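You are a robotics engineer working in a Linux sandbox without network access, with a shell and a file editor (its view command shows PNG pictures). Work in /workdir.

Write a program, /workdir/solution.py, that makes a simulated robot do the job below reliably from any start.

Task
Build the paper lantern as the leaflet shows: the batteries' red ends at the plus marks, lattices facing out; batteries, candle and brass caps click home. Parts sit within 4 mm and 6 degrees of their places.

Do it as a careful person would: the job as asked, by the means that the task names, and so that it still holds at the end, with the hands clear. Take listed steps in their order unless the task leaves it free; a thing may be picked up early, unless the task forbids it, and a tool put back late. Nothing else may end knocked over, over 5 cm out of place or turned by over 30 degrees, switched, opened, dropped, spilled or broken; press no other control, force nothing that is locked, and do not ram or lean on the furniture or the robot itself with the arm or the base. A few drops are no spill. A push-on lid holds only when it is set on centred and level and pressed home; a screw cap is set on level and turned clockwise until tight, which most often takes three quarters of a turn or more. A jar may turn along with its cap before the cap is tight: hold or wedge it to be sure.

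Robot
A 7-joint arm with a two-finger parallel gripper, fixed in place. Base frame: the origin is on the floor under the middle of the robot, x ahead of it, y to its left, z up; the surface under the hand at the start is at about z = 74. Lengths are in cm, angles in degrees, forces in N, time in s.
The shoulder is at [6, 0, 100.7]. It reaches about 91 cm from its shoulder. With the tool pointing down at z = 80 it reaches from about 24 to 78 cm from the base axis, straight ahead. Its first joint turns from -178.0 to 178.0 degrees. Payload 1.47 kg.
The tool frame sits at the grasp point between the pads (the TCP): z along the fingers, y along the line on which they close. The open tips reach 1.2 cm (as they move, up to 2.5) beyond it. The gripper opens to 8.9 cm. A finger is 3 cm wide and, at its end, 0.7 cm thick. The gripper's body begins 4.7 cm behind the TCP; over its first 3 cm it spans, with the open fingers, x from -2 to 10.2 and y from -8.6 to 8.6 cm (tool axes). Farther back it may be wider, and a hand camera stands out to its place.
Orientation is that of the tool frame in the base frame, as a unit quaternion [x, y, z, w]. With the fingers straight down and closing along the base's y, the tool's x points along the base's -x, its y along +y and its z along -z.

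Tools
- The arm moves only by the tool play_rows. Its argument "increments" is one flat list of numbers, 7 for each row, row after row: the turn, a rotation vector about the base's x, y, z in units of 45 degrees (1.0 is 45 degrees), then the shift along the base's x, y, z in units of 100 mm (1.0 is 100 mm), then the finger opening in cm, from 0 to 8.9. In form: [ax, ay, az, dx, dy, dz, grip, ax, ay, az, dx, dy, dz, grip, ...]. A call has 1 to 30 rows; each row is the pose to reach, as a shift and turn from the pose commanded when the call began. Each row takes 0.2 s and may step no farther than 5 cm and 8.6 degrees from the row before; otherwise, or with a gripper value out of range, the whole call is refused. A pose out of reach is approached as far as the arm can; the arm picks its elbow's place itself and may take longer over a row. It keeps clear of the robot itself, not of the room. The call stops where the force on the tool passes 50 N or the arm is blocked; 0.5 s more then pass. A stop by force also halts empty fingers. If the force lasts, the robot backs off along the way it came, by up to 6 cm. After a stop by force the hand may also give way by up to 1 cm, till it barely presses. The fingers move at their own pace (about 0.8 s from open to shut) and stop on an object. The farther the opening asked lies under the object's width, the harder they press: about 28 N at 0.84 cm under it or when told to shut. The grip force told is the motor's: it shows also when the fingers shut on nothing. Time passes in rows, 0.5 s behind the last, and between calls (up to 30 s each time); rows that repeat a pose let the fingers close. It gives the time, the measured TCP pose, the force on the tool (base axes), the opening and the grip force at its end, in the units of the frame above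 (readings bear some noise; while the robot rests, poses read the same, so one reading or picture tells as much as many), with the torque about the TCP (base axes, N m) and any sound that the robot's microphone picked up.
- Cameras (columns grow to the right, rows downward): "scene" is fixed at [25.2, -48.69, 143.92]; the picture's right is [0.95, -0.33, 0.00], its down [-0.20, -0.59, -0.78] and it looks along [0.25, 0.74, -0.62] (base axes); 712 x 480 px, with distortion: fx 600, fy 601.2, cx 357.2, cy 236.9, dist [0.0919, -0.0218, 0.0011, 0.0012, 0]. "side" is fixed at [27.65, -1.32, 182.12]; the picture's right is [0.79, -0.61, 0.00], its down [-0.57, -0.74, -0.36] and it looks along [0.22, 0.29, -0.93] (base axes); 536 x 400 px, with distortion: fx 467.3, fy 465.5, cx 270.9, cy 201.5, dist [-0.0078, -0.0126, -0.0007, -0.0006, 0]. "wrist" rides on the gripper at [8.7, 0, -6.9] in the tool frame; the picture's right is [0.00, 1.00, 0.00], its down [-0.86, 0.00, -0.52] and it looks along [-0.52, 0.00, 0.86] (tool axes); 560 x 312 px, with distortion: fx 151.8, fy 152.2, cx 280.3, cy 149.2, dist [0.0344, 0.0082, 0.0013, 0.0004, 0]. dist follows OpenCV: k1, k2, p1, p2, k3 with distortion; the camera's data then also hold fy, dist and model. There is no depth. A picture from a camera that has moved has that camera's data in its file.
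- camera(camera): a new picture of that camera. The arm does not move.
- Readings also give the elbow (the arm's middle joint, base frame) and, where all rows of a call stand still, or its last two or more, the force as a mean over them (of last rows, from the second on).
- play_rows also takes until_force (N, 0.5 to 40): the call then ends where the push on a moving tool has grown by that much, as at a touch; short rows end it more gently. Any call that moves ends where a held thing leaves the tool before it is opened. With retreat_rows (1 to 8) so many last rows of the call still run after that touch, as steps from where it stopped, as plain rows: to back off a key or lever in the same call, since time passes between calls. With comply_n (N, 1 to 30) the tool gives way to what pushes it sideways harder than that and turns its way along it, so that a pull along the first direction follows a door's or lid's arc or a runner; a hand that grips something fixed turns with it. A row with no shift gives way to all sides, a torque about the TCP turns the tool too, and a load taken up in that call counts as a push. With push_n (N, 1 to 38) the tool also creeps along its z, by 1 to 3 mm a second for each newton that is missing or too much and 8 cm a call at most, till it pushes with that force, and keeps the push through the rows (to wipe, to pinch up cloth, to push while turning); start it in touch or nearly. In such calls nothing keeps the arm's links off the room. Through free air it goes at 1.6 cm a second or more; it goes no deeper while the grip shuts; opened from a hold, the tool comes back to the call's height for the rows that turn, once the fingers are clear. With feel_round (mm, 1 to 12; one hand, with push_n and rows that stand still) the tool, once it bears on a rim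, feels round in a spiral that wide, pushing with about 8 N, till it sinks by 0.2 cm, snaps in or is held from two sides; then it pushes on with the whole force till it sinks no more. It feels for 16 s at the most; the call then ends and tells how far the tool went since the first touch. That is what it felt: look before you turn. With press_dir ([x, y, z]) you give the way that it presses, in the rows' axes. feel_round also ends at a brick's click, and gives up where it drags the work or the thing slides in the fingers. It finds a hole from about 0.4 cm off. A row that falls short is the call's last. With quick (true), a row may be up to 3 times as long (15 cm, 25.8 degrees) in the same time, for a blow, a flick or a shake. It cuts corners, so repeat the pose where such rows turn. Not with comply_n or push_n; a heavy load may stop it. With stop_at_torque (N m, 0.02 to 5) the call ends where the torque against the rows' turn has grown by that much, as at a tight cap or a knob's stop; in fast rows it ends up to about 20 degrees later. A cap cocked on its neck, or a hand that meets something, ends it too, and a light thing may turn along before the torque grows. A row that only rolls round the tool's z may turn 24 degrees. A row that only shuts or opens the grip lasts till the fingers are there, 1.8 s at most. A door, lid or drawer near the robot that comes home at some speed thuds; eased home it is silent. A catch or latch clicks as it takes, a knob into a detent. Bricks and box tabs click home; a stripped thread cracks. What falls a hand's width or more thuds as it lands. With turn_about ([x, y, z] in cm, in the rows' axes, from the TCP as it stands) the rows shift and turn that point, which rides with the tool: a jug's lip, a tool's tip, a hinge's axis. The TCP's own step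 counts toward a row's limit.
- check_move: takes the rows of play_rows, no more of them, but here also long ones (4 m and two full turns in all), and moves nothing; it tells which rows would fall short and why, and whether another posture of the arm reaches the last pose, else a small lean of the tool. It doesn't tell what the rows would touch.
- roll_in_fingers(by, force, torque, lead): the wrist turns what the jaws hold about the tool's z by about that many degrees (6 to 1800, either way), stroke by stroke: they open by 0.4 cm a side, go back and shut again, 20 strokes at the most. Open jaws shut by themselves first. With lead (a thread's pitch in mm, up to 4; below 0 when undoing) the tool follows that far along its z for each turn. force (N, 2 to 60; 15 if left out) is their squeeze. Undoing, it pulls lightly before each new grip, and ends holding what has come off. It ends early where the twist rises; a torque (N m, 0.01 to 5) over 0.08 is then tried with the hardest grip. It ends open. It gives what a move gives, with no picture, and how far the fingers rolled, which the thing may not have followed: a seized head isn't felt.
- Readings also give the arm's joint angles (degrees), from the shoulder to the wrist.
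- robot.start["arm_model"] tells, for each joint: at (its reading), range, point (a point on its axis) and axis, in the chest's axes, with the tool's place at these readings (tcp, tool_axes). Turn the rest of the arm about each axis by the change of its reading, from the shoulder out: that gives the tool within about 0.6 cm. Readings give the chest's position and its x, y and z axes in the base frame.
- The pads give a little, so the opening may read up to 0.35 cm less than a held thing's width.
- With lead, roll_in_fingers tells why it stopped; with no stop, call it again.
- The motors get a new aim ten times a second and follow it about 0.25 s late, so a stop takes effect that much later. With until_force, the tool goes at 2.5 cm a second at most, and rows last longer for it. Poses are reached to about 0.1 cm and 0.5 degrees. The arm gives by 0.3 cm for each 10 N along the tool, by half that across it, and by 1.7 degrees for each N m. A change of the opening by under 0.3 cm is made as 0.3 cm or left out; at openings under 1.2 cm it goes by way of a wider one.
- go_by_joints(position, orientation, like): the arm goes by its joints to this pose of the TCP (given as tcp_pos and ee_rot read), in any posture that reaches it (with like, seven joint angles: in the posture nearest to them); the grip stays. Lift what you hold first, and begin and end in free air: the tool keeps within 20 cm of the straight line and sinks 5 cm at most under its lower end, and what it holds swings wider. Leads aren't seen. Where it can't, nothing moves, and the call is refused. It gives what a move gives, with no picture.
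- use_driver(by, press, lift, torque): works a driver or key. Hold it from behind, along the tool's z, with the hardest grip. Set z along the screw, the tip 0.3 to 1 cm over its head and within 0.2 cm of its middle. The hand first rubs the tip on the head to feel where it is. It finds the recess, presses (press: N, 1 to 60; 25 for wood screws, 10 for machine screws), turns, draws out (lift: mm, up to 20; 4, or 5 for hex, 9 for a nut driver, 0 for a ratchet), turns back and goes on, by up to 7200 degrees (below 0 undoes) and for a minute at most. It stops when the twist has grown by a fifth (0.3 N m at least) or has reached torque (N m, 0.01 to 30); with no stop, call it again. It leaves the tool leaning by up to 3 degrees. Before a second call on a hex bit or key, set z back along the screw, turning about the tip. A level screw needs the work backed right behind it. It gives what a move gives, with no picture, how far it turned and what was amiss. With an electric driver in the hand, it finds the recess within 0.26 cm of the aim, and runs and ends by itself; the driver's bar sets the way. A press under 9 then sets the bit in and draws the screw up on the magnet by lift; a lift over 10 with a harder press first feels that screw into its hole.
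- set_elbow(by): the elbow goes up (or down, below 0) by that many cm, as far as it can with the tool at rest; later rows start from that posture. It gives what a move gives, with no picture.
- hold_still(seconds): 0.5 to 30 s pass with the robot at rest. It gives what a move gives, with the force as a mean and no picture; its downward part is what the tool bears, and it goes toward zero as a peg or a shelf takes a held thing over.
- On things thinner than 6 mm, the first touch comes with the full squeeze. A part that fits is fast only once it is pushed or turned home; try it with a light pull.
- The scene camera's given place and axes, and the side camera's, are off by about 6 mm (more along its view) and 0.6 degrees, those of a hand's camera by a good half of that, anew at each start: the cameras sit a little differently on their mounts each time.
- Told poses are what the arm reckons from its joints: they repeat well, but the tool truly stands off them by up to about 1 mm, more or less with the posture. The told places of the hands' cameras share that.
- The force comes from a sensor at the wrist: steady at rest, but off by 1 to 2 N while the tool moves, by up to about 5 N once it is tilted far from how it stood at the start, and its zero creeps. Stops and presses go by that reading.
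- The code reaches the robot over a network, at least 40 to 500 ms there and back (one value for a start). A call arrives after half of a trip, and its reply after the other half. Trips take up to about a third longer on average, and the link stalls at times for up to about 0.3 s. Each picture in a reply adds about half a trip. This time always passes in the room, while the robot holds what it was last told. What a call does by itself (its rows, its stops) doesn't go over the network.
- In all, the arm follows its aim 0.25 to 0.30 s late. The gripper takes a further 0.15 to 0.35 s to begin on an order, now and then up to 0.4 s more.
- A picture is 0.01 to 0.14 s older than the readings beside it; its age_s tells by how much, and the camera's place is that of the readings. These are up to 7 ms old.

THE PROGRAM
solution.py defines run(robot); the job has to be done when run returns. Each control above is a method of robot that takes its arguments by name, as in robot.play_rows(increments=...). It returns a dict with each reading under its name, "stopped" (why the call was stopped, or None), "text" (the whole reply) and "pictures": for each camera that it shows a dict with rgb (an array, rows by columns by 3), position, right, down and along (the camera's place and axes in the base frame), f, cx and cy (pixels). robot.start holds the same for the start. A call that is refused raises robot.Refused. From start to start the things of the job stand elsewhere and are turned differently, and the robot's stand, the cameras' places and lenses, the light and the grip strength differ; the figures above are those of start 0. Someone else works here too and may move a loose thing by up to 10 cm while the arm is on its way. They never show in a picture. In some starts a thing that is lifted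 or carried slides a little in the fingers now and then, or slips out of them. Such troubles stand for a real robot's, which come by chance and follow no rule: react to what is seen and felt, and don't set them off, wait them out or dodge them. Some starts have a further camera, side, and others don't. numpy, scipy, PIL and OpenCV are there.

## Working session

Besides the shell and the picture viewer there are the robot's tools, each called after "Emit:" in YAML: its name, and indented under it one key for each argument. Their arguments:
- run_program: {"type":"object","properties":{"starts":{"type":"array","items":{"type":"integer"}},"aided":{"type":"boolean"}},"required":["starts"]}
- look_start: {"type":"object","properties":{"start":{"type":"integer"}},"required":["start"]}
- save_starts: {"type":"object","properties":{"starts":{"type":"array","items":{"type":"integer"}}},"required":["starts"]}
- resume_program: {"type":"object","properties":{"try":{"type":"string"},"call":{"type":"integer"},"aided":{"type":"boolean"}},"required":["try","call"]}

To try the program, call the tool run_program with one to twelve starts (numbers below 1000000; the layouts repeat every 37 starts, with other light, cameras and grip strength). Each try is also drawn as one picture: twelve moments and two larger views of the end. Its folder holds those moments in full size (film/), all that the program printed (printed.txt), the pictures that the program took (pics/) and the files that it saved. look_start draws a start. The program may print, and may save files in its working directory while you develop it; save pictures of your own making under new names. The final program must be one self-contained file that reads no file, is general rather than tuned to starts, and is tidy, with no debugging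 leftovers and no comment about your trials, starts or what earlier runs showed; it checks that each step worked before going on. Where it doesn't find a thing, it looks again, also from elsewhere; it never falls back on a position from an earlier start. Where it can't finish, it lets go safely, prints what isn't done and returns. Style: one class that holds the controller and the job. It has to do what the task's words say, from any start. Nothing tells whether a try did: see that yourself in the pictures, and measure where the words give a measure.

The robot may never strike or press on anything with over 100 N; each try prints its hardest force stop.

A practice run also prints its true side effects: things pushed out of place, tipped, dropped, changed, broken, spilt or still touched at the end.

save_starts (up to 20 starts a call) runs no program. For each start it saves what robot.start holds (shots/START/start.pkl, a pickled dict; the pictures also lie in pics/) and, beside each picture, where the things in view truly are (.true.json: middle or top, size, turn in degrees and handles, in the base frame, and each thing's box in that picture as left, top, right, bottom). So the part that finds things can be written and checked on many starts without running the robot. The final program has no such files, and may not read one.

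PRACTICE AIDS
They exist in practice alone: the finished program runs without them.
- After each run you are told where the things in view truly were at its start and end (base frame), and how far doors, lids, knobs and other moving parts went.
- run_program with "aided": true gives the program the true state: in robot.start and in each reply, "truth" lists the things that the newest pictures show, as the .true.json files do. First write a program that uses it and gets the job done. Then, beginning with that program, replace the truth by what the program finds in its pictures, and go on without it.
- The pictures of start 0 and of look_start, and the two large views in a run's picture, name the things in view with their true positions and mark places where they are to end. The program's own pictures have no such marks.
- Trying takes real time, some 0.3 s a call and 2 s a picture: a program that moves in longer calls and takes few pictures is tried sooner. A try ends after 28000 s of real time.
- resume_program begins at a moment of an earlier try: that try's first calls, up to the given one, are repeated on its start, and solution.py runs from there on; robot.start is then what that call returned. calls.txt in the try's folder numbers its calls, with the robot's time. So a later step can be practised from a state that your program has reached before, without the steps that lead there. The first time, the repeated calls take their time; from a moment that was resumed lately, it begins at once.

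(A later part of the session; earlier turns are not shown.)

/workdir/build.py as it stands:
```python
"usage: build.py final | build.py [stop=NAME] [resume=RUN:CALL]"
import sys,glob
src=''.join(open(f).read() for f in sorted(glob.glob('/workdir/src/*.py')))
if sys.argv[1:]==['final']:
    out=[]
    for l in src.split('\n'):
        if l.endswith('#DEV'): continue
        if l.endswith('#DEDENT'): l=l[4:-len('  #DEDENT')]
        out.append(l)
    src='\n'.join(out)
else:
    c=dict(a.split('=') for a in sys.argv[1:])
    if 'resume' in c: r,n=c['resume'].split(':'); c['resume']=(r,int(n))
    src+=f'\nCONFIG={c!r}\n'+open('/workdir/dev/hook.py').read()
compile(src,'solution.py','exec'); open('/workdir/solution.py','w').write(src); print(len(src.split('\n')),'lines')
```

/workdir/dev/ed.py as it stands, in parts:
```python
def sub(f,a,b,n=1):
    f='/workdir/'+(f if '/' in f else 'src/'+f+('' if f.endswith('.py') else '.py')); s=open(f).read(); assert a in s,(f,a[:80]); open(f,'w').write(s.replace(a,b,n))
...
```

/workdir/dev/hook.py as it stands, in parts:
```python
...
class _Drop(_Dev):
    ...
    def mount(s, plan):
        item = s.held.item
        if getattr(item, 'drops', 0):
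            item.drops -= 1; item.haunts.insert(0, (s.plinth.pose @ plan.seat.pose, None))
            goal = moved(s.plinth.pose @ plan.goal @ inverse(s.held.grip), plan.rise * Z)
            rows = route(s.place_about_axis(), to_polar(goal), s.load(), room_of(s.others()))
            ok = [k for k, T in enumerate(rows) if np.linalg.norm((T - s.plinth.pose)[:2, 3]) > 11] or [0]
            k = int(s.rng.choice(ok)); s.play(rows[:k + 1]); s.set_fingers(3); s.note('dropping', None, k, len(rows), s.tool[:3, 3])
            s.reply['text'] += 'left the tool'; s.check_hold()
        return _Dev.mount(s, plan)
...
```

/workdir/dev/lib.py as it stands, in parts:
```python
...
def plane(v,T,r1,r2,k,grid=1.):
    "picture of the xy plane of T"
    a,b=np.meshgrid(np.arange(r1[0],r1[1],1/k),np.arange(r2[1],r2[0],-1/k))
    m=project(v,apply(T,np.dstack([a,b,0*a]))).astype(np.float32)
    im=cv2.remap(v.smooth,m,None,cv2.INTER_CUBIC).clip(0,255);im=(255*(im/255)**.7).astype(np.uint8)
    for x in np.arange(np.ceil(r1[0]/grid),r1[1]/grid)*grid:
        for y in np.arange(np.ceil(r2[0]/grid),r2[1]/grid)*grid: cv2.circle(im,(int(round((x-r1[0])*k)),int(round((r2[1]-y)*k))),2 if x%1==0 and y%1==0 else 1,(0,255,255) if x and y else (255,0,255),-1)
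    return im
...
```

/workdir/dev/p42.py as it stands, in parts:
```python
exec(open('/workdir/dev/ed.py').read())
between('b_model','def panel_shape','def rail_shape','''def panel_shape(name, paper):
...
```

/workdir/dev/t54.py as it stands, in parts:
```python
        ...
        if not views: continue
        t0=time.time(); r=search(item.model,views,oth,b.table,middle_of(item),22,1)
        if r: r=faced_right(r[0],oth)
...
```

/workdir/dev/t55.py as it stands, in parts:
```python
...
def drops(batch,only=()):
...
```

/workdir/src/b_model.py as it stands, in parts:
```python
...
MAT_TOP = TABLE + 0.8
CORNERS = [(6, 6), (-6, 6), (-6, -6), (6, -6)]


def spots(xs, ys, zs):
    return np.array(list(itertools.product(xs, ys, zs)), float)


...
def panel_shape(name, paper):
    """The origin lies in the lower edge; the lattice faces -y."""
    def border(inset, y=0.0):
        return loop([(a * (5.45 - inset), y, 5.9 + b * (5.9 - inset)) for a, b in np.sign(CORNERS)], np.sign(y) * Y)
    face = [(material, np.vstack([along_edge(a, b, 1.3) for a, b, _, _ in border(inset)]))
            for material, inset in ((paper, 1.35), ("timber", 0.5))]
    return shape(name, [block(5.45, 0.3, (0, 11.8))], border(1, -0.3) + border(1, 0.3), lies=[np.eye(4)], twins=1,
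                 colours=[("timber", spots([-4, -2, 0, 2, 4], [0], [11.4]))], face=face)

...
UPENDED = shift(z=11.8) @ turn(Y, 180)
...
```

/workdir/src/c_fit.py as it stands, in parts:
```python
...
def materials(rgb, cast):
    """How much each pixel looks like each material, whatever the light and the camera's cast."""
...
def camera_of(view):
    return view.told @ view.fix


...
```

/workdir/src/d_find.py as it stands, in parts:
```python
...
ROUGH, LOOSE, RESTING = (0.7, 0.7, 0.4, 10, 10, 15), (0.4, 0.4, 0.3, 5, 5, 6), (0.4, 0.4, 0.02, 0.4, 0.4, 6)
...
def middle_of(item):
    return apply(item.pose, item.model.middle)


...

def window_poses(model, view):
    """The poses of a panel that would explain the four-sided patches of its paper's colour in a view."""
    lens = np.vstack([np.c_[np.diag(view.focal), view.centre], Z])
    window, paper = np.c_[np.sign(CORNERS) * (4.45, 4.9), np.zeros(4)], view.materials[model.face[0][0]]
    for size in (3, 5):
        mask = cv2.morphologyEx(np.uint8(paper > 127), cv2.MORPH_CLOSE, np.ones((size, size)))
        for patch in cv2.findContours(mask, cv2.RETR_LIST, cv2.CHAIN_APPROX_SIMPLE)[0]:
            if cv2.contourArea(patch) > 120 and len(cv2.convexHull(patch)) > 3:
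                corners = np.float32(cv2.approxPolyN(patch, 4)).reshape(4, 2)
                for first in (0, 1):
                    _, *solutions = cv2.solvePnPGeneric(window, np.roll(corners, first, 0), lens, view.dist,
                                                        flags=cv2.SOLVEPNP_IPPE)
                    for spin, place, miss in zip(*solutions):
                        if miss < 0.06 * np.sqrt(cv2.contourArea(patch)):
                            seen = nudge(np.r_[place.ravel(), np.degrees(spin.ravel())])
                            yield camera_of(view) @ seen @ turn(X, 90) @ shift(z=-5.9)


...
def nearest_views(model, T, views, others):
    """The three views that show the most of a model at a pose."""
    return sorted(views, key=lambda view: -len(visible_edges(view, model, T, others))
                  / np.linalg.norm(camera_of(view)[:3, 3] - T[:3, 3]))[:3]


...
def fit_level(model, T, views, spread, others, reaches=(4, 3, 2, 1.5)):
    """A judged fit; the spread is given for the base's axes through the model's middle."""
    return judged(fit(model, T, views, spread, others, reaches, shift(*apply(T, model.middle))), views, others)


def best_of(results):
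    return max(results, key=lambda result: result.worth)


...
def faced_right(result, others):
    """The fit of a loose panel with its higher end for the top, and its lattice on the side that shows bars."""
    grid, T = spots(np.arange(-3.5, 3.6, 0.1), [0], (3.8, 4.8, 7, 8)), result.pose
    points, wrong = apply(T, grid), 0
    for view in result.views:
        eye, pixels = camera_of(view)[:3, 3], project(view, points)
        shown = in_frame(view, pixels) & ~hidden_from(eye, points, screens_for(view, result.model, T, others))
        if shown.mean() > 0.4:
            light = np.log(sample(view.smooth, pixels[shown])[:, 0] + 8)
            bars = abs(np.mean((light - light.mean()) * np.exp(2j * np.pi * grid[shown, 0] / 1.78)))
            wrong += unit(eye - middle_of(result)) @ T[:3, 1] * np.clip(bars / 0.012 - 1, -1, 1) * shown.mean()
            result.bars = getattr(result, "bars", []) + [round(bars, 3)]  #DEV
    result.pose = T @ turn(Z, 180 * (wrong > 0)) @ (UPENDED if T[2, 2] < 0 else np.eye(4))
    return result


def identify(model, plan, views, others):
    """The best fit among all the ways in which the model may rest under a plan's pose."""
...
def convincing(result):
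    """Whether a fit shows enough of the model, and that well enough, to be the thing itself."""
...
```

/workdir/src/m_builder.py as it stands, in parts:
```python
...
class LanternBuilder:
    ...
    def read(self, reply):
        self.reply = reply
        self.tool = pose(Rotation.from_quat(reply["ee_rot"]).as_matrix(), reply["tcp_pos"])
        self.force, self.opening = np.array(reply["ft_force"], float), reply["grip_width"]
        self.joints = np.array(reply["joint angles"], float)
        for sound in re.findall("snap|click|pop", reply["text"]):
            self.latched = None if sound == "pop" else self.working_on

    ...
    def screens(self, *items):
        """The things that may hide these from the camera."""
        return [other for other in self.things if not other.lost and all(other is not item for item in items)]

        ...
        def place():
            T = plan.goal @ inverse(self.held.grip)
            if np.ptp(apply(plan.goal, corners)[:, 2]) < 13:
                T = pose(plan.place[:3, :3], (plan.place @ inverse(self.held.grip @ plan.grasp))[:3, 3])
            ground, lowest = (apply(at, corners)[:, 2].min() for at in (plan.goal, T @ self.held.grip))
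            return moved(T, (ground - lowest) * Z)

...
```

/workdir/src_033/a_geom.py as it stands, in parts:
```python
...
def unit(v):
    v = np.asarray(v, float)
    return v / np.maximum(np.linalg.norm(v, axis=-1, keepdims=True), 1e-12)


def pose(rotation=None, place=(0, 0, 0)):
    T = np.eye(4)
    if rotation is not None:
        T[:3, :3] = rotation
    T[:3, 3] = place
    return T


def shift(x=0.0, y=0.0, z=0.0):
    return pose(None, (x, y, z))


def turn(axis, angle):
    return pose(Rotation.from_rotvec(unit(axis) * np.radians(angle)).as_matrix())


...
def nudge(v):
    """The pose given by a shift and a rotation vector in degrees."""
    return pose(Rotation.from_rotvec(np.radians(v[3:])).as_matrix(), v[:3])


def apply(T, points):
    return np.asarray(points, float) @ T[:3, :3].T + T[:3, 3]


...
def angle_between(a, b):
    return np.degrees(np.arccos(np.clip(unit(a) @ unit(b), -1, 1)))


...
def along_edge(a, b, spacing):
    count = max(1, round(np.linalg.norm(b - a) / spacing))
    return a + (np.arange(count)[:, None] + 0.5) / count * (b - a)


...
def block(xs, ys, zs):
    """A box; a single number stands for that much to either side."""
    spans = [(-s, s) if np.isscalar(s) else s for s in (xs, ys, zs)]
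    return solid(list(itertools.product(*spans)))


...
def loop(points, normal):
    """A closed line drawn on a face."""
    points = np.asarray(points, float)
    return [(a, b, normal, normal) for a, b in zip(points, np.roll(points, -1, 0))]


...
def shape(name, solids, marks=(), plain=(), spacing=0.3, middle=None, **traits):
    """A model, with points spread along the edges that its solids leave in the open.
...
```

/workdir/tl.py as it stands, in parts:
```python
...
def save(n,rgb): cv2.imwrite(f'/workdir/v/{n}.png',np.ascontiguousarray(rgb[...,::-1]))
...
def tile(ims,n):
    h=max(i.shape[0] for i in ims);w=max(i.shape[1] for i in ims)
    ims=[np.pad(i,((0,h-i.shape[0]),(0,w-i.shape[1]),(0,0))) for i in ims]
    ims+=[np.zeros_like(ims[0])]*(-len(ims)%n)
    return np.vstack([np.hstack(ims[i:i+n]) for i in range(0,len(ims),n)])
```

View /workdir/v/t1.png

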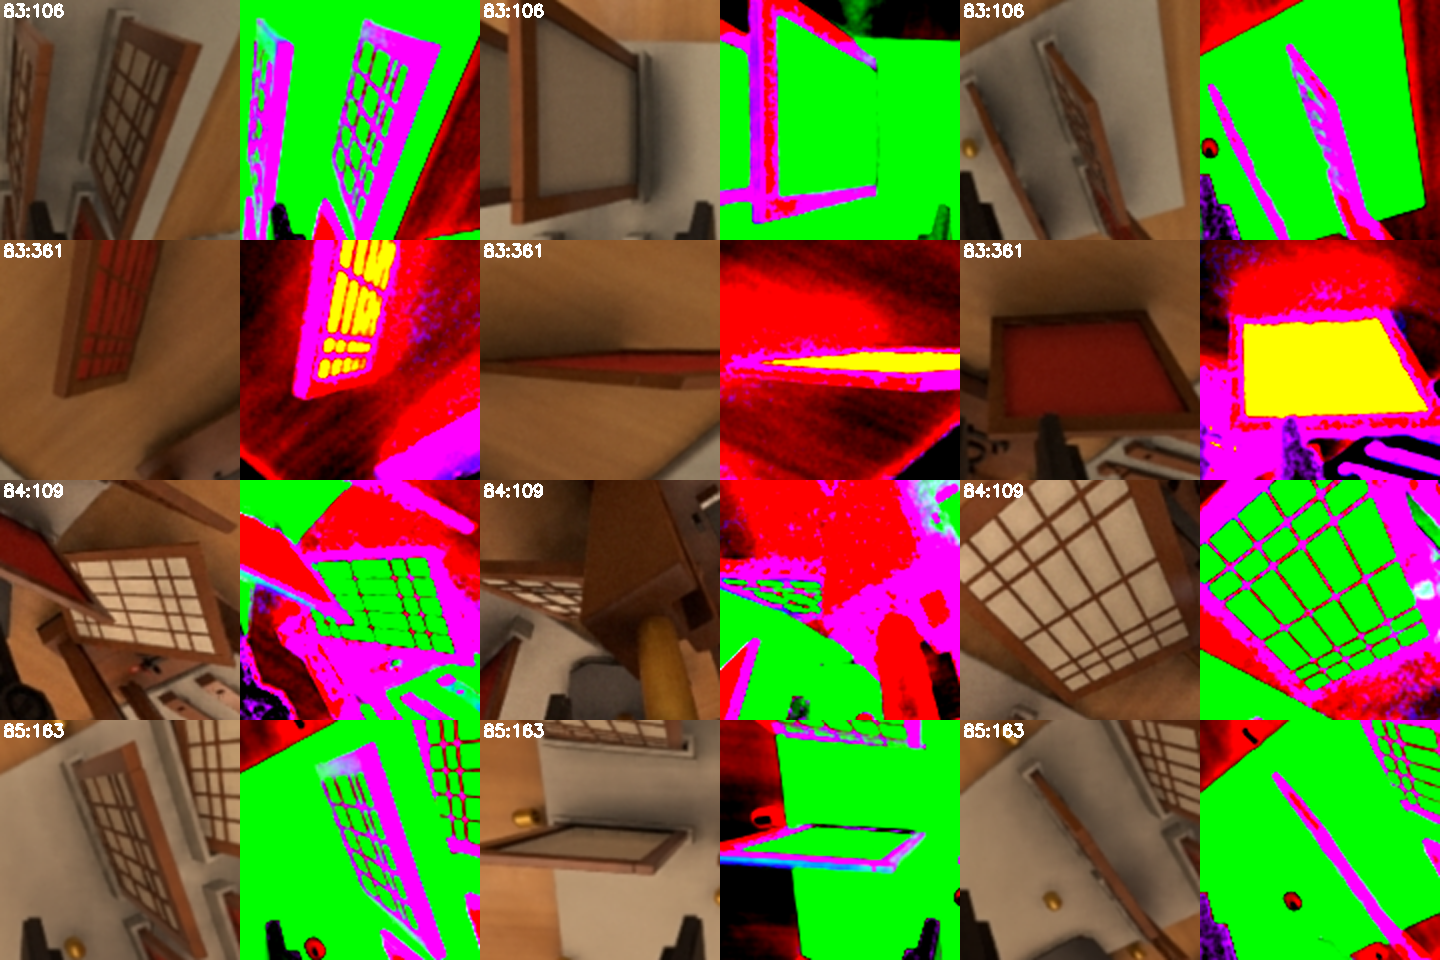

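```bash
cd /workdir && cat > dev/t56.py <<'EOF'
exec(open('/workdir/dev/t55.py').read())
ims=[]
for tag,b,item,views,new in drops(sys.argv[1],sys.argv[2:]):
    oth=b.screens(); m=item.model; print(tag,new,'ghost',middle_of(item))
    for k,v in enumerate(views):
        for T in window_poses(m,v):
            e=apply(T,m.middle)-new[0]
            if np.linalg.norm(e)<6:
                r=fit_level(m,T,nearest_views(m,T,views,oth),ROUGH,oth,(8,6,4,3,2)); r2=identify(m,r.pose,nearest_views(m,T,views,oth),oth)
                print(' ',k,e,f'tilt{angle_between(T[:3,2],Z):.0f}',f'-> s{r.score:.2f} c{r.colour:.2f}',middle_of(r)-new[0],f'-> s{r2.score:.2f} c{r2.colour:.2f} n{r2.seen:.0f}',middle_of(r2)-new[0],f'tilt{angle_between(r2.pose[:3,2],Z):.0f}',convincing(r2))
EOF
python dev/t56.py 034 83:361 84:109 88:281 83:342 85:305
```

```text
83:342 [[30.5, 53.1, 80.7], -43.0, 0] ghost [30.15 53.29 99.45]
  0 [-0.46  0.82 -0.71] tilt88 -> s0.72 c0.81 [-0.15  1.36 -0.84] -> s0.72 c0.81 n1572 [-0.15  1.37 -0.85] tilt91 True
  0 [-0.37  0.04  0.23] tilt3 -> s0.67 c1.00 [-0.17  0.36 -0.29] -> s0.67 c1.00 n1634 [-0.18  0.35 -0.31] tilt1 True
  0 [-0.46  0.82 -0.71] tilt88 -> s0.72 c0.81 [-0.15  1.36 -0.84] -> s0.72 c0.81 n1572 [-0.15  1.37 -0.85] tilt91 True
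  0 [-0.37  0.04  0.23] tilt3 -> s0.67 c1.00 [-0.17  0.36 -0.29] -> s0.67 c1.00 n1634 [-0.18  0.35 -0.31] tilt1 True
  1 [-0.46  0.88 -0.7 ] tilt87 -> s0.72 c0.81 [-0.15  1.36 -0.84] -> s0.72 c0.81 n1572 [-0.15  1.37 -0.85] tilt91 True
  1 [-0.37  0.16  0.13] tilt2 -> s0.67 c1.00 [-0.17  0.37 -0.29] -> s0.67 c1.00 n1624 [-0.17  0.39 -0.35] tilt1 True
  1 [-0.46  0.88 -0.7 ] tilt87 -> s0.72 c0.81 [-0.15  1.36 -0.84] -> s0.72 c0.81 n1572 [-0.15  1.37 -0.85] tilt91 True
  1 [-0.37  0.16  0.13] tilt2 -> s0.67 c1.00 [-0.17  0.37 -0.29] -> s0.67 c1.00 n1624 [-0.17  0.39 -0.35] tilt1 True
  2 [-0.39  0.82 -0.77] tilt88 -> s0.72 c0.81 [-0.15  1.36 -0.84] -> s0.72 c0.81 n1567 [-0.15  1.44 -0.9 ] tilt92 True
  2 [-0.31  0.05  0.16] tilt3 -> s0.67 c1.00 [-0.18  0.37 -0.29] -> s0.67 c1.00 n1634 [-0.18  0.35 -0.31] tilt1 True
  2 [-0.39  0.82 -0.77] tilt88 -> s0.72 c0.81 [-0.15  1.36 -0.84] -> s0.72 c0.81 n1567 [-0.15  1.44 -0.9 ] tilt92 True
  2 [-0.31  0.05  0.16] tilt3 -> s0.67 c1.00 [-0.18  0.37 -0.29] -> s0.67 c1.00 n1634 [-0.18  0.35 -0.31] tilt1 True
  3 [-0.44  0.85 -0.73] tilt88 -> s0.72 c0.81 [-0.15  1.36 -0.84] -> s0.72 c0.81 n1569 [-0.15  1.41 -0.89] tilt92 True
  3 [-0.35  0.09  0.17] tilt3 -> s0.67 c1.00 [-0.17  0.36 -0.29] -> s0.67 c1.00 n1624 [-0.17  0.39 -0.35] tilt1 True
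  3 [-0.44  0.85 -0.73] tilt88 -> s0.72 c0.81 [-0.15  1.36 -0.84] -> s0.72 c0.81 n1569 [-0.15  1.41 -0.89] tilt92 True
  3 [-0.35  0.09  0.17] tilt3 -> s0.67 c1.00 [-0.17  0.36 -0.29] -> s0.67 c1.00 n1624 [-0.17  0.39 -0.35] tilt1 True
  4 [-0.03  1.3  -0.92] tilt87 -> s0.52 c0.59 [-0.07  1.63 -0.42] -> s0.74 c0.82 n1476 [-0.14  1.72 -1.07] tilt94 True
  4 [-0.2   0.26 -0.01] tilt3 -> s0.67 c1.00 [-0.17  0.37 -0.3 ] -> s0.67 c1.00 n1634 [-0.18  0.35 -0.31] tilt1 True
  4 [-0.03  1.3  -0.92] tilt87 -> s0.52 c0.59 [-0.07  1.63 -0.42] -> s0.74 c0.82 n1476 [-0.14  1.72 -1.07] tilt94 True
  4 [-0.2   0.26 -0.01] tilt3 -> s0.67 c1.00 [-0.17  0.37 -0.3 ] -> s0.67 c1.00 n1634 [-0.18  0.35 -0.31] tilt1 True
83:361 [[48.6, 34.5, 79.4], 73.0, 90] ghost [30.15 53.29 99.45]
  2 [-0.23  1.48  1.06] tilt170 -> s0.36 c1.00 [-0.34  0.79  0.61] -> s0.37 c1.00 n1392 [-0.41  0.75  0.54] tilt174 False
  2 [-0.14  0.37  0.14] tilt91 -> s0.53 c0.83 [-0.21  0.04  0.09] -> s0.63 c0.83 n1651 [-0.18 -0.01  0.04] tilt90 True
  2 [-0.23  1.48  1.06] tilt170 -> s0.36 c1.00 [-0.34  0.79  0.61] -> s0.37 c1.00 n1392 [-0.41  0.75  0.54] tilt174 False
  2 [-0.14  0.37  0.14] tilt91 -> s0.53 c0.83 [-0.21  0.04  0.09] -> s0.63 c0.83 n1651 [-0.18 -0.01  0.04] tilt90 True
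84:109 [[49.5, 9.5, 79.3], 63.0, 127] ghost [52.88 20.11 99.39]
  4 [-1.65  1.95  2.25] tilt136 -> s0.24 c0.55 [-1.65  1.5   2.28] -> s0.31 c0.53 n1547 [-2.32  1.62  1.63] tilt132 False
  4 [-1.59  2.04  2.26] tilt131 -> s0.22 c0.40 [-1.67  2.2   2.55] -> s0.31 c0.62 n1677 [-0.91  0.9   2.39] tilt125 False
85:305 [[44.7, 29.8, 80.7], -89.0, 4] ghost [44.24 29.86 95.64]
  0 [ 0.47  0.88 -1.22] tilt85 -> s0.27 c0.70 [ 0.35  0.75 -1.43] -> s0.36 c0.67 n1589 [ 0.4   0.76 -1.26] tilt88 False
  0 [ 0.04  0.36 -0.52] tilt5 -> s0.43 c1.00 [ 0.02  0.18 -0.29] -> s0.49 c1.00 n1614 [-0.07  0.13 -0.79] tilt4 True
  0 [ 0.47  0.88 -1.22] tilt85 -> s0.27 c0.70 [ 0.35  0.75 -1.43] -> s0.36 c0.67 n1589 [ 0.4   0.76 -1.26] tilt88 False
  0 [ 0.04  0.36 -0.52] tilt5 -> s0.43 c1.00 [ 0.02  0.18 -0.29] -> s0.49 c1.00 n1614 [-0.07  0.13 -0.79] tilt4 True
  1 [-0.05  0.31 -0.27] tilt176 -> s0.54 c0.40 [-0.05  0.03  0.09] -> s0.41 c1.00 n2081 [0.02 0.03 1.04] tilt177 False
  1 [-0.43  0.86 -1.08] tilt94 -> s0.37 c0.63 [-0.41  0.55 -0.83] -> s0.38 c0.62 n1546 [-0.4   0.54 -0.82] tilt94 False
  1 [-0.05  0.31 -0.27] tilt176 -> s0.54 c0.40 [-0.05  0.03  0.09] -> s0.41 c1.00 n2081 [0.02 0.03 1.04] tilt177 False
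  1 [-0.43  0.86 -1.08] tilt94 -> s0.37 c0.63 [-0.41  0.55 -0.83] -> s0.38 c0.62 n1546 [-0.4   0.54 -0.82] tilt94 False
  2 [-0.27  0.31 -0.36] tilt176 -> s0.51 c0.40 [-0.11  0.1  -0.42] -> s0.51 c0.40 n1637 [-0.1   0.11 -0.43] tilt178 False
  2 [-1.1   0.93 -1.48] tilt94 -> s0.30 c0.55 [-1.07  0.96 -1.44] -> s0.49 c0.77 n1633 [ 0.01  0.68 -0.48] tilt90 False
  2 [-0.27  0.31 -0.36] tilt176 -> s0.51 c0.40 [-0.11  0.1  -0.42] -> s0.51 c0.40 n1637 [-0.1   0.11 -0.43] tilt178 False
  2 [-1.1   0.93 -1.48] tilt94 -> s0.30 c0.55 [-1.07  0.96 -1.44] -> s0.49 c0.77 n1633 [ 0.01  0.68 -0.48] tilt90 False
  3 [ 0.06  0.74 -0.23] tilt87 -> s0.43 c0.70 [0.05 0.64 0.02] -> s0.44 c0.69 n1663 [-0.07  0.59 -0.46] tilt90 False
  3 [-0.07  0.41 -0.12] tilt4 -> s0.56 c0.63 [-0.09  0.09  0.07] -> s0.50 c1.00 n1496 [-0.21  0.08 -1.45] tilt3 True
  3 [ 0.06  0.74 -0.23] tilt87 -> s0.43 c0.70 [0.05 0.64 0.02] -> s0.44 c0.69 n1663 [-0.07  0.59 -0.46] tilt90 False
  3 [-0.07  0.41 -0.12] tilt4 -> s0.56 c0.63 [-0.09  0.09  0.07] -> s0.50 c1.00 n1496 [-0.21  0.08 -1.45] tilt3 True
  4 [ 0.1  -0.56 -0.55] tilt175 -> s0.34 c0.40 [ 0.1  -0.25 -0.45] -> s0.60 c0.40 n1748 [-0.11  0.02  0.02] tilt176 False
  4 [ 0.18 -0.82 -0.56] tilt95 -> s0.41 c0.64 [ 0.24 -0.59 -0.28] -> s0.48 c0.65 n1710 [ 0.13 -0.38 -0.59] tilt93 False
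  4 [ 0.1  -0.56 -0.55] tilt175 -> s0.34 c0.40 [ 0.1  -0.25 -0.45] -> s0.60 c0.40 n1748 [-0.11  0.02  0.02] tilt176 False
  4 [ 0.18 -0.82 -0.56] tilt95 -> s0.41 c0.64 [ 0.24 -0.59 -0.28] -> s0.48 c0.65 n1710 [ 0.13 -0.38 -0.59] tilt93 False
88:281 [[45.6, 36.5, 80.1], 1.0, 90] ghost [ 46.76  26.2  102.45]
  0 [-0.36 -0.11  0.13] tilt93 -> s0.35 c0.93 [-0.14 -0.1   0.02] -> s0.70 c0.86 n2012 [-0.06  0.08 -0.06] tilt90 True
  0 [-0.47 -0.5   0.29] tilt14 -> s0.31 c1.00 [-0.61 -0.56  0.15] -> s0.59 c1.00 n1752 [ 0.14 -0.46 -0.65] tilt13 True
  0 [-0.36 -0.11  0.13] tilt93 -> s0.35 c0.93 [-0.14 -0.1   0.02] -> s0.70 c0.86 n2012 [-0.06  0.08 -0.06] tilt90 True
  0 [-0.47 -0.5   0.29] tilt14 -> s0.31 c1.00 [-0.61 -0.56  0.15] -> s0.59 c1.00 n1752 [ 0.14 -0.46 -0.65] tilt13 True
  2 [-0.46  0.22  0.51] tilt90 -> s0.47 c0.77 [-0.33  0.01  0.45] -> s0.52 c0.73 n1867 [-0.12 -0.15 -0.47] tilt94 False
  2 [-0.93  0.66  1.91] tilt170 -> s0.37 c1.00 [-0.72  0.59  1.7 ] -> s0.56 c1.00 n1538 [-0.03  1.94 -0.29] tilt167 True
  2 [-0.46  0.22  0.51] tilt90 -> s0.47 c0.77 [-0.33  0.01  0.45] -> s0.52 c0.73 n1867 [-0.12 -0.15 -0.47] tilt94 False
  2 [-0.93  0.66  1.91] tilt170 -> s0.37 c1.00 [-0.72  0.59  1.7 ] -> s0.56 c1.00 n1538 [-0.03  1.94 -0.29] tilt167 True
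  3 [-0.35 -0.07 -0.03] tilt90 -> s0.39 c0.87 [-0.25  0.08  0.11] -> s0.71 c0.86 n2012 [-0.06  0.08 -0.06] tilt90 True
  3 [-0.25  0.63 -0.69] tilt14 -> s0.40 c1.00 [-0.33  0.55 -1.15] -> s0.63 c1.00 n1792 [-0.19 -0.38 -0.53] tilt16 True
  3 [-0.35 -0.07 -0.03] tilt90 -> s0.39 c0.87 [-0.25  0.08  0.11] -> s0.71 c0.86 n2012 [-0.06  0.08 -0.06] tilt90 True
  3 [-0.25  0.63 -0.69] tilt14 -> s0.40 c1.00 [-0.33  0.55 -1.15] -> s0.63 c1.00 n1792 [-0.19 -0.38 -0.53] tilt16 True
```

```bash
cd /workdir && cat > dev/t57.py <<'EOF'
exec(open('/workdir/dev/t55.py').read())
ims=[]
for tag,b,item,views,new in drops('034',['83:342','83:361','86:118','88:281']):
    oth=b.screens(); m=item.model
    rs=[]
    for v in views:
        for T in window_poses(m,v):
            if np.linalg.norm(apply(T,m.middle)-new[0])<1.5 and abs(abs(T[2,2])-abs(np.cos(np.radians(new[2]))))<.2:
                rs.append(identify(m,T,nearest_views(m,T,views,oth),oth))
    r=best_of(rs); print(tag,r.score,middle_of(r)-new[0])
    for v in sorted(views,key=lambda v:-abs(unit(camera_of(v)[:3,3]-middle_of(r))@r.pose[:3,1])/np.linalg.norm(camera_of(v)[:3,3]-middle_of(r)))[:1]:
        side=np.sign((camera_of(v)[:3,3]-middle_of(r))@r.pose[:3,1])
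        ims.append(plane(v,r.pose@shift(0,.3*side,5.9)@turn(X,90),(-7,7),(-7,7),45))
save('t1',tile(ims,2))
EOF
python dev/t57.py
```

```text
83:342 0.671797222921289 [-0.18  0.35 -0.31]
83:361 0.6258912814138593 [-0.18 -0.01  0.04]
86:118 0.6147330948069769 [ 0.06 -0.1   0.06]
88:281 0.7050457101801675 [-0.06  0.08 -0.06]
```

View /workdir/v/t1.png

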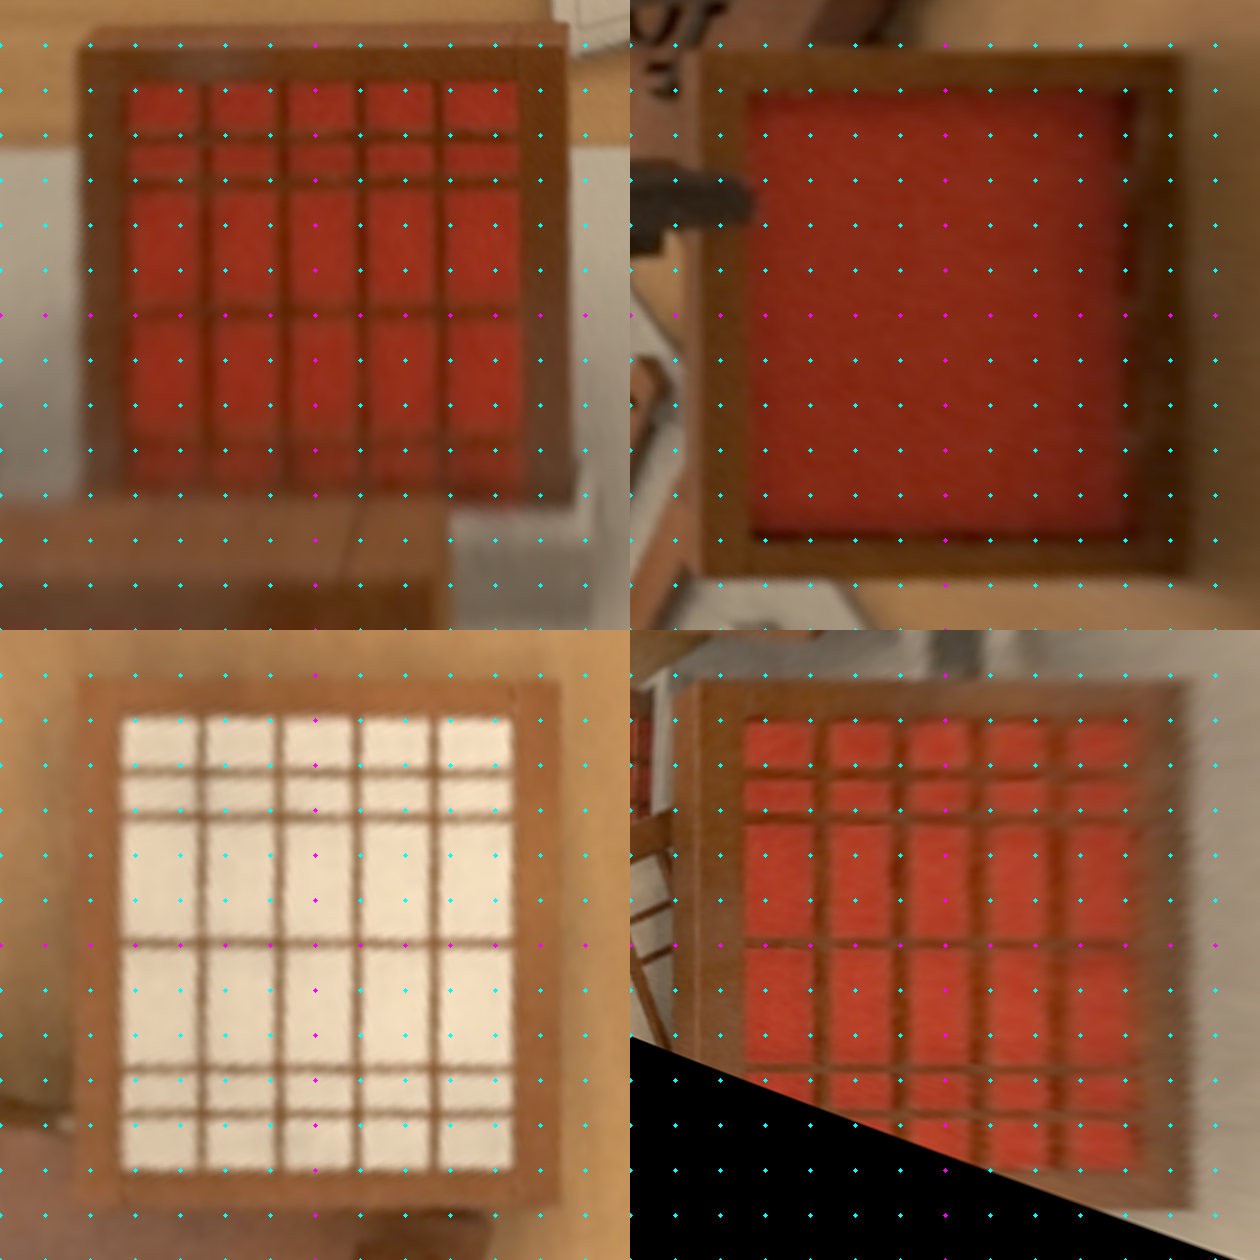

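```bash
cd /workdir && cat > dev/p43.py <<'EOF'
exec(open('/workdir/dev/ed.py').read())
sub('b_model','''    def border(inset, y=0.0):
        return loop([(a * (5.45 - inset), y, 5.9 + b * (5.9 - inset)) for a, b in np.sign(CORNERS)], np.sign(y) * Y)
    face = [(material, np.vstack([along_edge(a, b, 1.3) for a, b, _, _ in border(inset)]))
            for material, inset in ((paper, 1.35), ("timber", 0.5))]
    return shape(name, [block(5.45, 0.3, (0, 11.8))], border(1, -0.3) + border(1, 0.3), lies=[np.eye(4)], twins=1,
''','''    marks = [edge for side in (-1, 1) for edge in loop(apply(shift(0, 0.3 * side, 5.9) @ turn(X, 90), WINDOW), side * Y)]
    columns, rows = np.linspace(-3.5, 3.5, 5), (1.45, 4.5, 7.3, 10.35)
    frame = np.vstack([spots((-4.9, 4.9), [0], rows), spots(columns, [0], (0.4, 11.4))])
    face = [(paper, spots(columns, [0], rows)), ("timber", frame)]
    return shape(name, [block(5.45, 0.3, (0, 11.8))], marks, lies=[np.eye(4)], twins=1,
''')
sub('b_model','''CORNERS = [(6, 6), (-6, 6), (-6, -6), (6, -6)]
''','''CORNERS = [(6, 6), (-6, 6), (-6, -6), (6, -6)]
# The corners of the paper in a panel, from its middle.
WINDOW = np.c_[np.sign(CORNERS) * (4.4, 5.1), np.zeros(4)]
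''')
sub('d_find','''    lens = np.vstack([np.c_[np.diag(view.focal), view.centre], Z])
    window, paper = np.c_[np.sign(CORNERS) * (4.45, 4.9), np.zeros(4)], view.materials[model.face[0][0]]
''','''    lens, paper = np.vstack([np.c_[np.diag(view.focal), view.centre], Z]), view.materials[model.face[0][0]]
''')
sub('d_find','solvePnPGeneric(window,','solvePnPGeneric(WINDOW,')
sub('d_find','''                            seen = nudge(np.r_[place.ravel(), np.degrees(spin.ravel())])
                            yield camera_of(view) @ seen @ turn(X, 90) @ shift(z=-5.9)
''','''                            seen = nudge(np.r_[place.ravel(), np.degrees(spin.ravel())])
                            yield top_up(camera_of(view) @ seen @ turn(X, 90) @ shift(z=-5.9))
''')
sub('d_find','''def window_poses(model, view):''','''def top_up(T):
    """A panel's pose with its higher end for the top."""
    return T @ UPENDED if T[2, 2] < 0 else T


def window_poses(model, view):''')
sub('d_find','''    result.pose = T @ turn(Z, 180 * (wrong > 0)) @ (UPENDED if T[2, 2] < 0 else np.eye(4))''','''    result.pose = top_up(T @ turn(Z, 180 * (wrong > 0)))''')
EOF
cat dev/ed.py; python dev/p43.py; sed -i 's/middle_of(item),22,1)/middle_of(item),30,1)/' dev/t54.py; python dev/t54.py 034
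```

```text
def sub(f,a,b,n=1):
    f='/workdir/'+(f if '/' in f else 'src/'+f+('' if f.endswith('.py') else '.py')); s=open(f).read(); assert a in s,(f,a[:80]); open(f,'w').write(s.replace(a,b,n))
def between(f,a,b,new):
    f='/workdir/'+(f if '/' in f else 'src/'+f+('' if f.endswith('.py') else '.py')); s=open(f).read(); i=s.index(a); j=s.index(b,i) if b else len(s); open(f,'w').write(s[:i]+new+s[j:])
83 106 cream 5 [[19.6, 62.6, 80.7], -43.0, 8] [] 2s
83 227 cream 5 [[14.9, 57.7, 80.7], -43.0, 5] [] 1s
83 342 red 5 [[30.5, 53.1, 80.7], -43.0, 0] s0.76 c1.00 err[-0.18  0.31 -0.31] tilt1 [0.73 0.7  0.7 ] 2s
83 361 red 5 [[48.6, 34.5, 79.4], 73.0, 90] s0.69 c1.00 err[-18.3   18.64   1.32] tilt0 [0.35 0.33 0.32] 2s
84 109 cream 5 [[49.5, 9.5, 79.3], 63.0, 127] [] 3s
85 113 cream 5 [[51.1, 44.4, 80.7], -90.0, 0] [] 3s
85 128 cream 5 [[51.9, 43.9, 81.5], -91.0, 13] [] 0s
85 163 cream 5 [[43.7, 44.1, 80.7], -89.0, 4] [] 2s
85 277 red 5 [[57.8, 13.2, 76.1], -23.0, 77] s0.64 c0.96 err[-0.08  0.13  0.04] tilt77 [0.01 0.02 0.02] 2s
85 305 red 5 [[44.7, 29.8, 80.7], -89.0, 4] s0.51 c1.00 err[-0.12  0.09 -0.77] tilt4 [0.8  0.86 0.02] 3s
86 118 cream 5 [[38.8, 51.4, 75.8], -146.0, 77] s0.61 c0.91 err[ 0.05 -0.    0.05] tilt76 [0.62 0.59 0.62] 3s
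88 151 cream 5 [[48.9, 17.9, 77.0], 44.0, 90] s0.59 c0.94 err[-0.04 -0.01  0.  ] tilt90 [0.26 0.02 0.02] 2s
88 265 cream 5 [[47.3, 38.4, 82.5], -108.0, 65] s0.65 c0.94 err[  1.46 -20.76  -5.17] tilt90 [0.03 0.05 0.02] 3s
88 281 red 5 [[45.6, 36.5, 80.1], 1.0, 90] s0.68 c1.00 err[-0.06  0.09 -0.04] tilt90 [0.91 0.73 1.03] 2s
```

```bash
cd /workdir && for s in 63 83 86; do echo == $s; n=$(grep -n "slipped out" runs/033_start$s/log.txt | grep panel | head -1 | cut -d: -f1); sed -n "$((n-9)),$((n))p" runs/033_start$s/log.txt | cut -c1-210; done; grep -l "panel slipped" runs/0[23]*/log.txt | grep -v 034
```

```text
== 63
359 653s refit #108 red panel s0.71 c0.19 n534 at[70.57 14.52 80.69] err[-0.13  0.02 -0.01] yaw1 t0 0.71 [-0.2  -0.11 -0.01] [-0.07  0.26  0.22]
359 653s plan red panel ('red panels', 1) cost 1.5 open 2.4 gap 0.60 tilt 0/0 [  0.     0.     9.77   0.   180.     0.  ]
361 656s refit #109 red panel s0.50 c0.71 n801 at[70.59 14.49 80.7 ] err[-0.11 -0.01 -0.  ] yaw1 t0 0.06 [ 0.02 -0.03  0.  ] [-0.08 -0.15  0.04]
365 661s found #110 mat of the panels s0.67 c0.82 n862 at[62.21 20.16 75.04]
367 664s refit #111 red panel s0.61 c1.00 n484 at[70.88 14.41 80.68] err[ 0.18 -0.09 -0.02] yaw1 t0 0.61 [ 0.27  0.21 -0.01] [ 0.2  -0.42  0.09]
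369 665s refit #112 red panel s0.65 c1.00 n416 at[70.87 14.48 80.67] err[ 0.17 -0.02 -0.03] yaw1 t0 0.65 [-0.01  0.06 -0.01] [0.32 0.07 0.05]
369 665s plan red panel ('red panels', 1) cost 1.5 open 2.4 gap 0.60 tilt 0/0 [  0.     0.     9.77   0.   180.     0.  ]
371 667s refit #113 red panel s0.66 c1.00 n667 at[70.85 14.5  80.69] err[ 0.15  0.   -0.01] yaw1 t0 0.72 [-0.02  0.03  0.01] [-0.26 -0.18  0.06]
376 675s hold #114 red panel s0.64 c0.75 n290 at[70.96 14.56 84.44] err[ 0.06 -0.04 -0.06] yaw0 t0 [ 0.01 -0.   -0.37] | alt 0.65 n290 [-0.    0.01 -0.38] 0.61
377 678s MISHAP a red panel slipped out of the fingers
== 83
265 531s hold #96 red panel s0.40 c0.90 n262 at[30.47 53.15 84.41] err[-0.03 -0.05  2.01] yaw-1 t0 [-0.07  0.   -1.14] | alt 0.80 n229 [-0.05  2.   -0.12] 0.6
265 531s slid #97 red panel s0.80 c0.95 n229 at[30.4  53.22 82.42] err[-0.1   0.02  0.02] yaw-0 t0 [-0.05  2.   -0.12]
267 537s hold #98 red panel s0.71 c0.81 n229 at[31.39 27.93 97.63] err[-0.21 -0.07  0.03] yaw-0 t0 [-0.08  0.   -0.16] | alt 0.71 n229 [-0.08 -0.   -0.18] 0.6
267 537s plinth #99 plinth s0.55 c0.92 n1856 at[35.22 23.34 75.99] err[-0.18  0.04 -0.01] yaw-0 t0 1 [-0.    0.01  0.01] 0.2
267 537s MISHAP a red panel has slid in the fingers
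267 537s replan None cost 0.0 tilt 0 [52.11 36.07 85.73]
269 541s hold #100 red panel s0.75 c0.87 n229 at[51.92 36.07 82.87] err[-0.18 -0.03  0.07] yaw-0 t0 [-0.04  0.01  0.05] | alt 0.77 n228 [-0.06  0.08  0.14] 0.6
277 554s squared #101 red panel s0.78 c0.80 n259 at[51.65 35.95 82.9 ] err[-0.45 -0.25 -0.  ] yaw-0 t0 [ 0.34  0.    0.   -0.02  0.   -0.16]
277 554s replan ('red panels', 0) cost 0.0 tilt 0 [31.77 28.26 86.57]
278 556s MISHAP a red panel slipped out of the fingers
== 86
301 635s slid #101 red panel s0.73 c1.00 n269 at[47.21 40.45 97.  ] err[ 0.01  0.05 -0.1 ] yaw0 t1 [0.04 0.68 0.23]
301 635s plinth #102 plinth s0.56 c0.84 n2194 at[41.62 38.11 75.99] err[ 0.02  0.01 -0.01] yaw0 t0 1 [-0.05 -0.03  0.02] 0.0
303 638s hold #103 red panel s0.74 c1.00 n270 at[47.19 40.44 97.66] err[-0.01  0.04 -0.04] yaw0 t1 [ 0.02 -0.01  0.16] | alt 0.74 n271 [ 0.03 -0.02  0.23] 0.59
303 638s plinth #104 plinth s0.58 c0.78 n2148 at[41.64 38.1  75.99] err[ 0.04  0.   -0.01] yaw0 t0 1 [ 0.02 -0.    0.02] -0.0
303 638s MISHAP a red panel has slid in the fingers
303 638s replan None cost 0.0 tilt 0 [37.98 55.96 84.44]
306 645s hold #105 red panel s0.91 c1.00 n266 at[37.98 55.99 82.88] err[-0.02 -0.11 -0.02] yaw-0 t0 [-0.06 -0.    0.06] | alt 0.91 n275 [-0.04 -0.02  0.19] 0.59
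314 658s squared #106 red panel s0.89 c1.00 n276 at[38.09 56.06 82.9 ] err[ 0.09 -0.14  0.  ] yaw-0 t0 [-0.07  0.   -0.   -0.1   0.02  0.1 ]
314 658s replan ('red panels', 1) cost 0.4 tilt 0 [47.12 40.54 86.6 ]
315 660s MISHAP a red panel slipped out of the fingers
runs/022_start10/log.txt
runs/025_start23/log.txt
runs/033_start63/log.txt
runs/033_start83/log.txt
runs/033_start86/log.txt
```

```bash
cd /workdir && python - <<'EOF'
exec(open('/workdir/dev/ed.py').read())
sub('dev/hook.py',"""            k = int(s.rng.choice(ok));""","""            far = [k for k in ok if np.linalg.norm((rows[k] - s.tool)[:2, 3]) > 3]
            k = int(s.rng.choice(far if far and s.rng.random() < .8 else ok));""")
EOF
python build.py drop=1
```

```text
2441 lines
```

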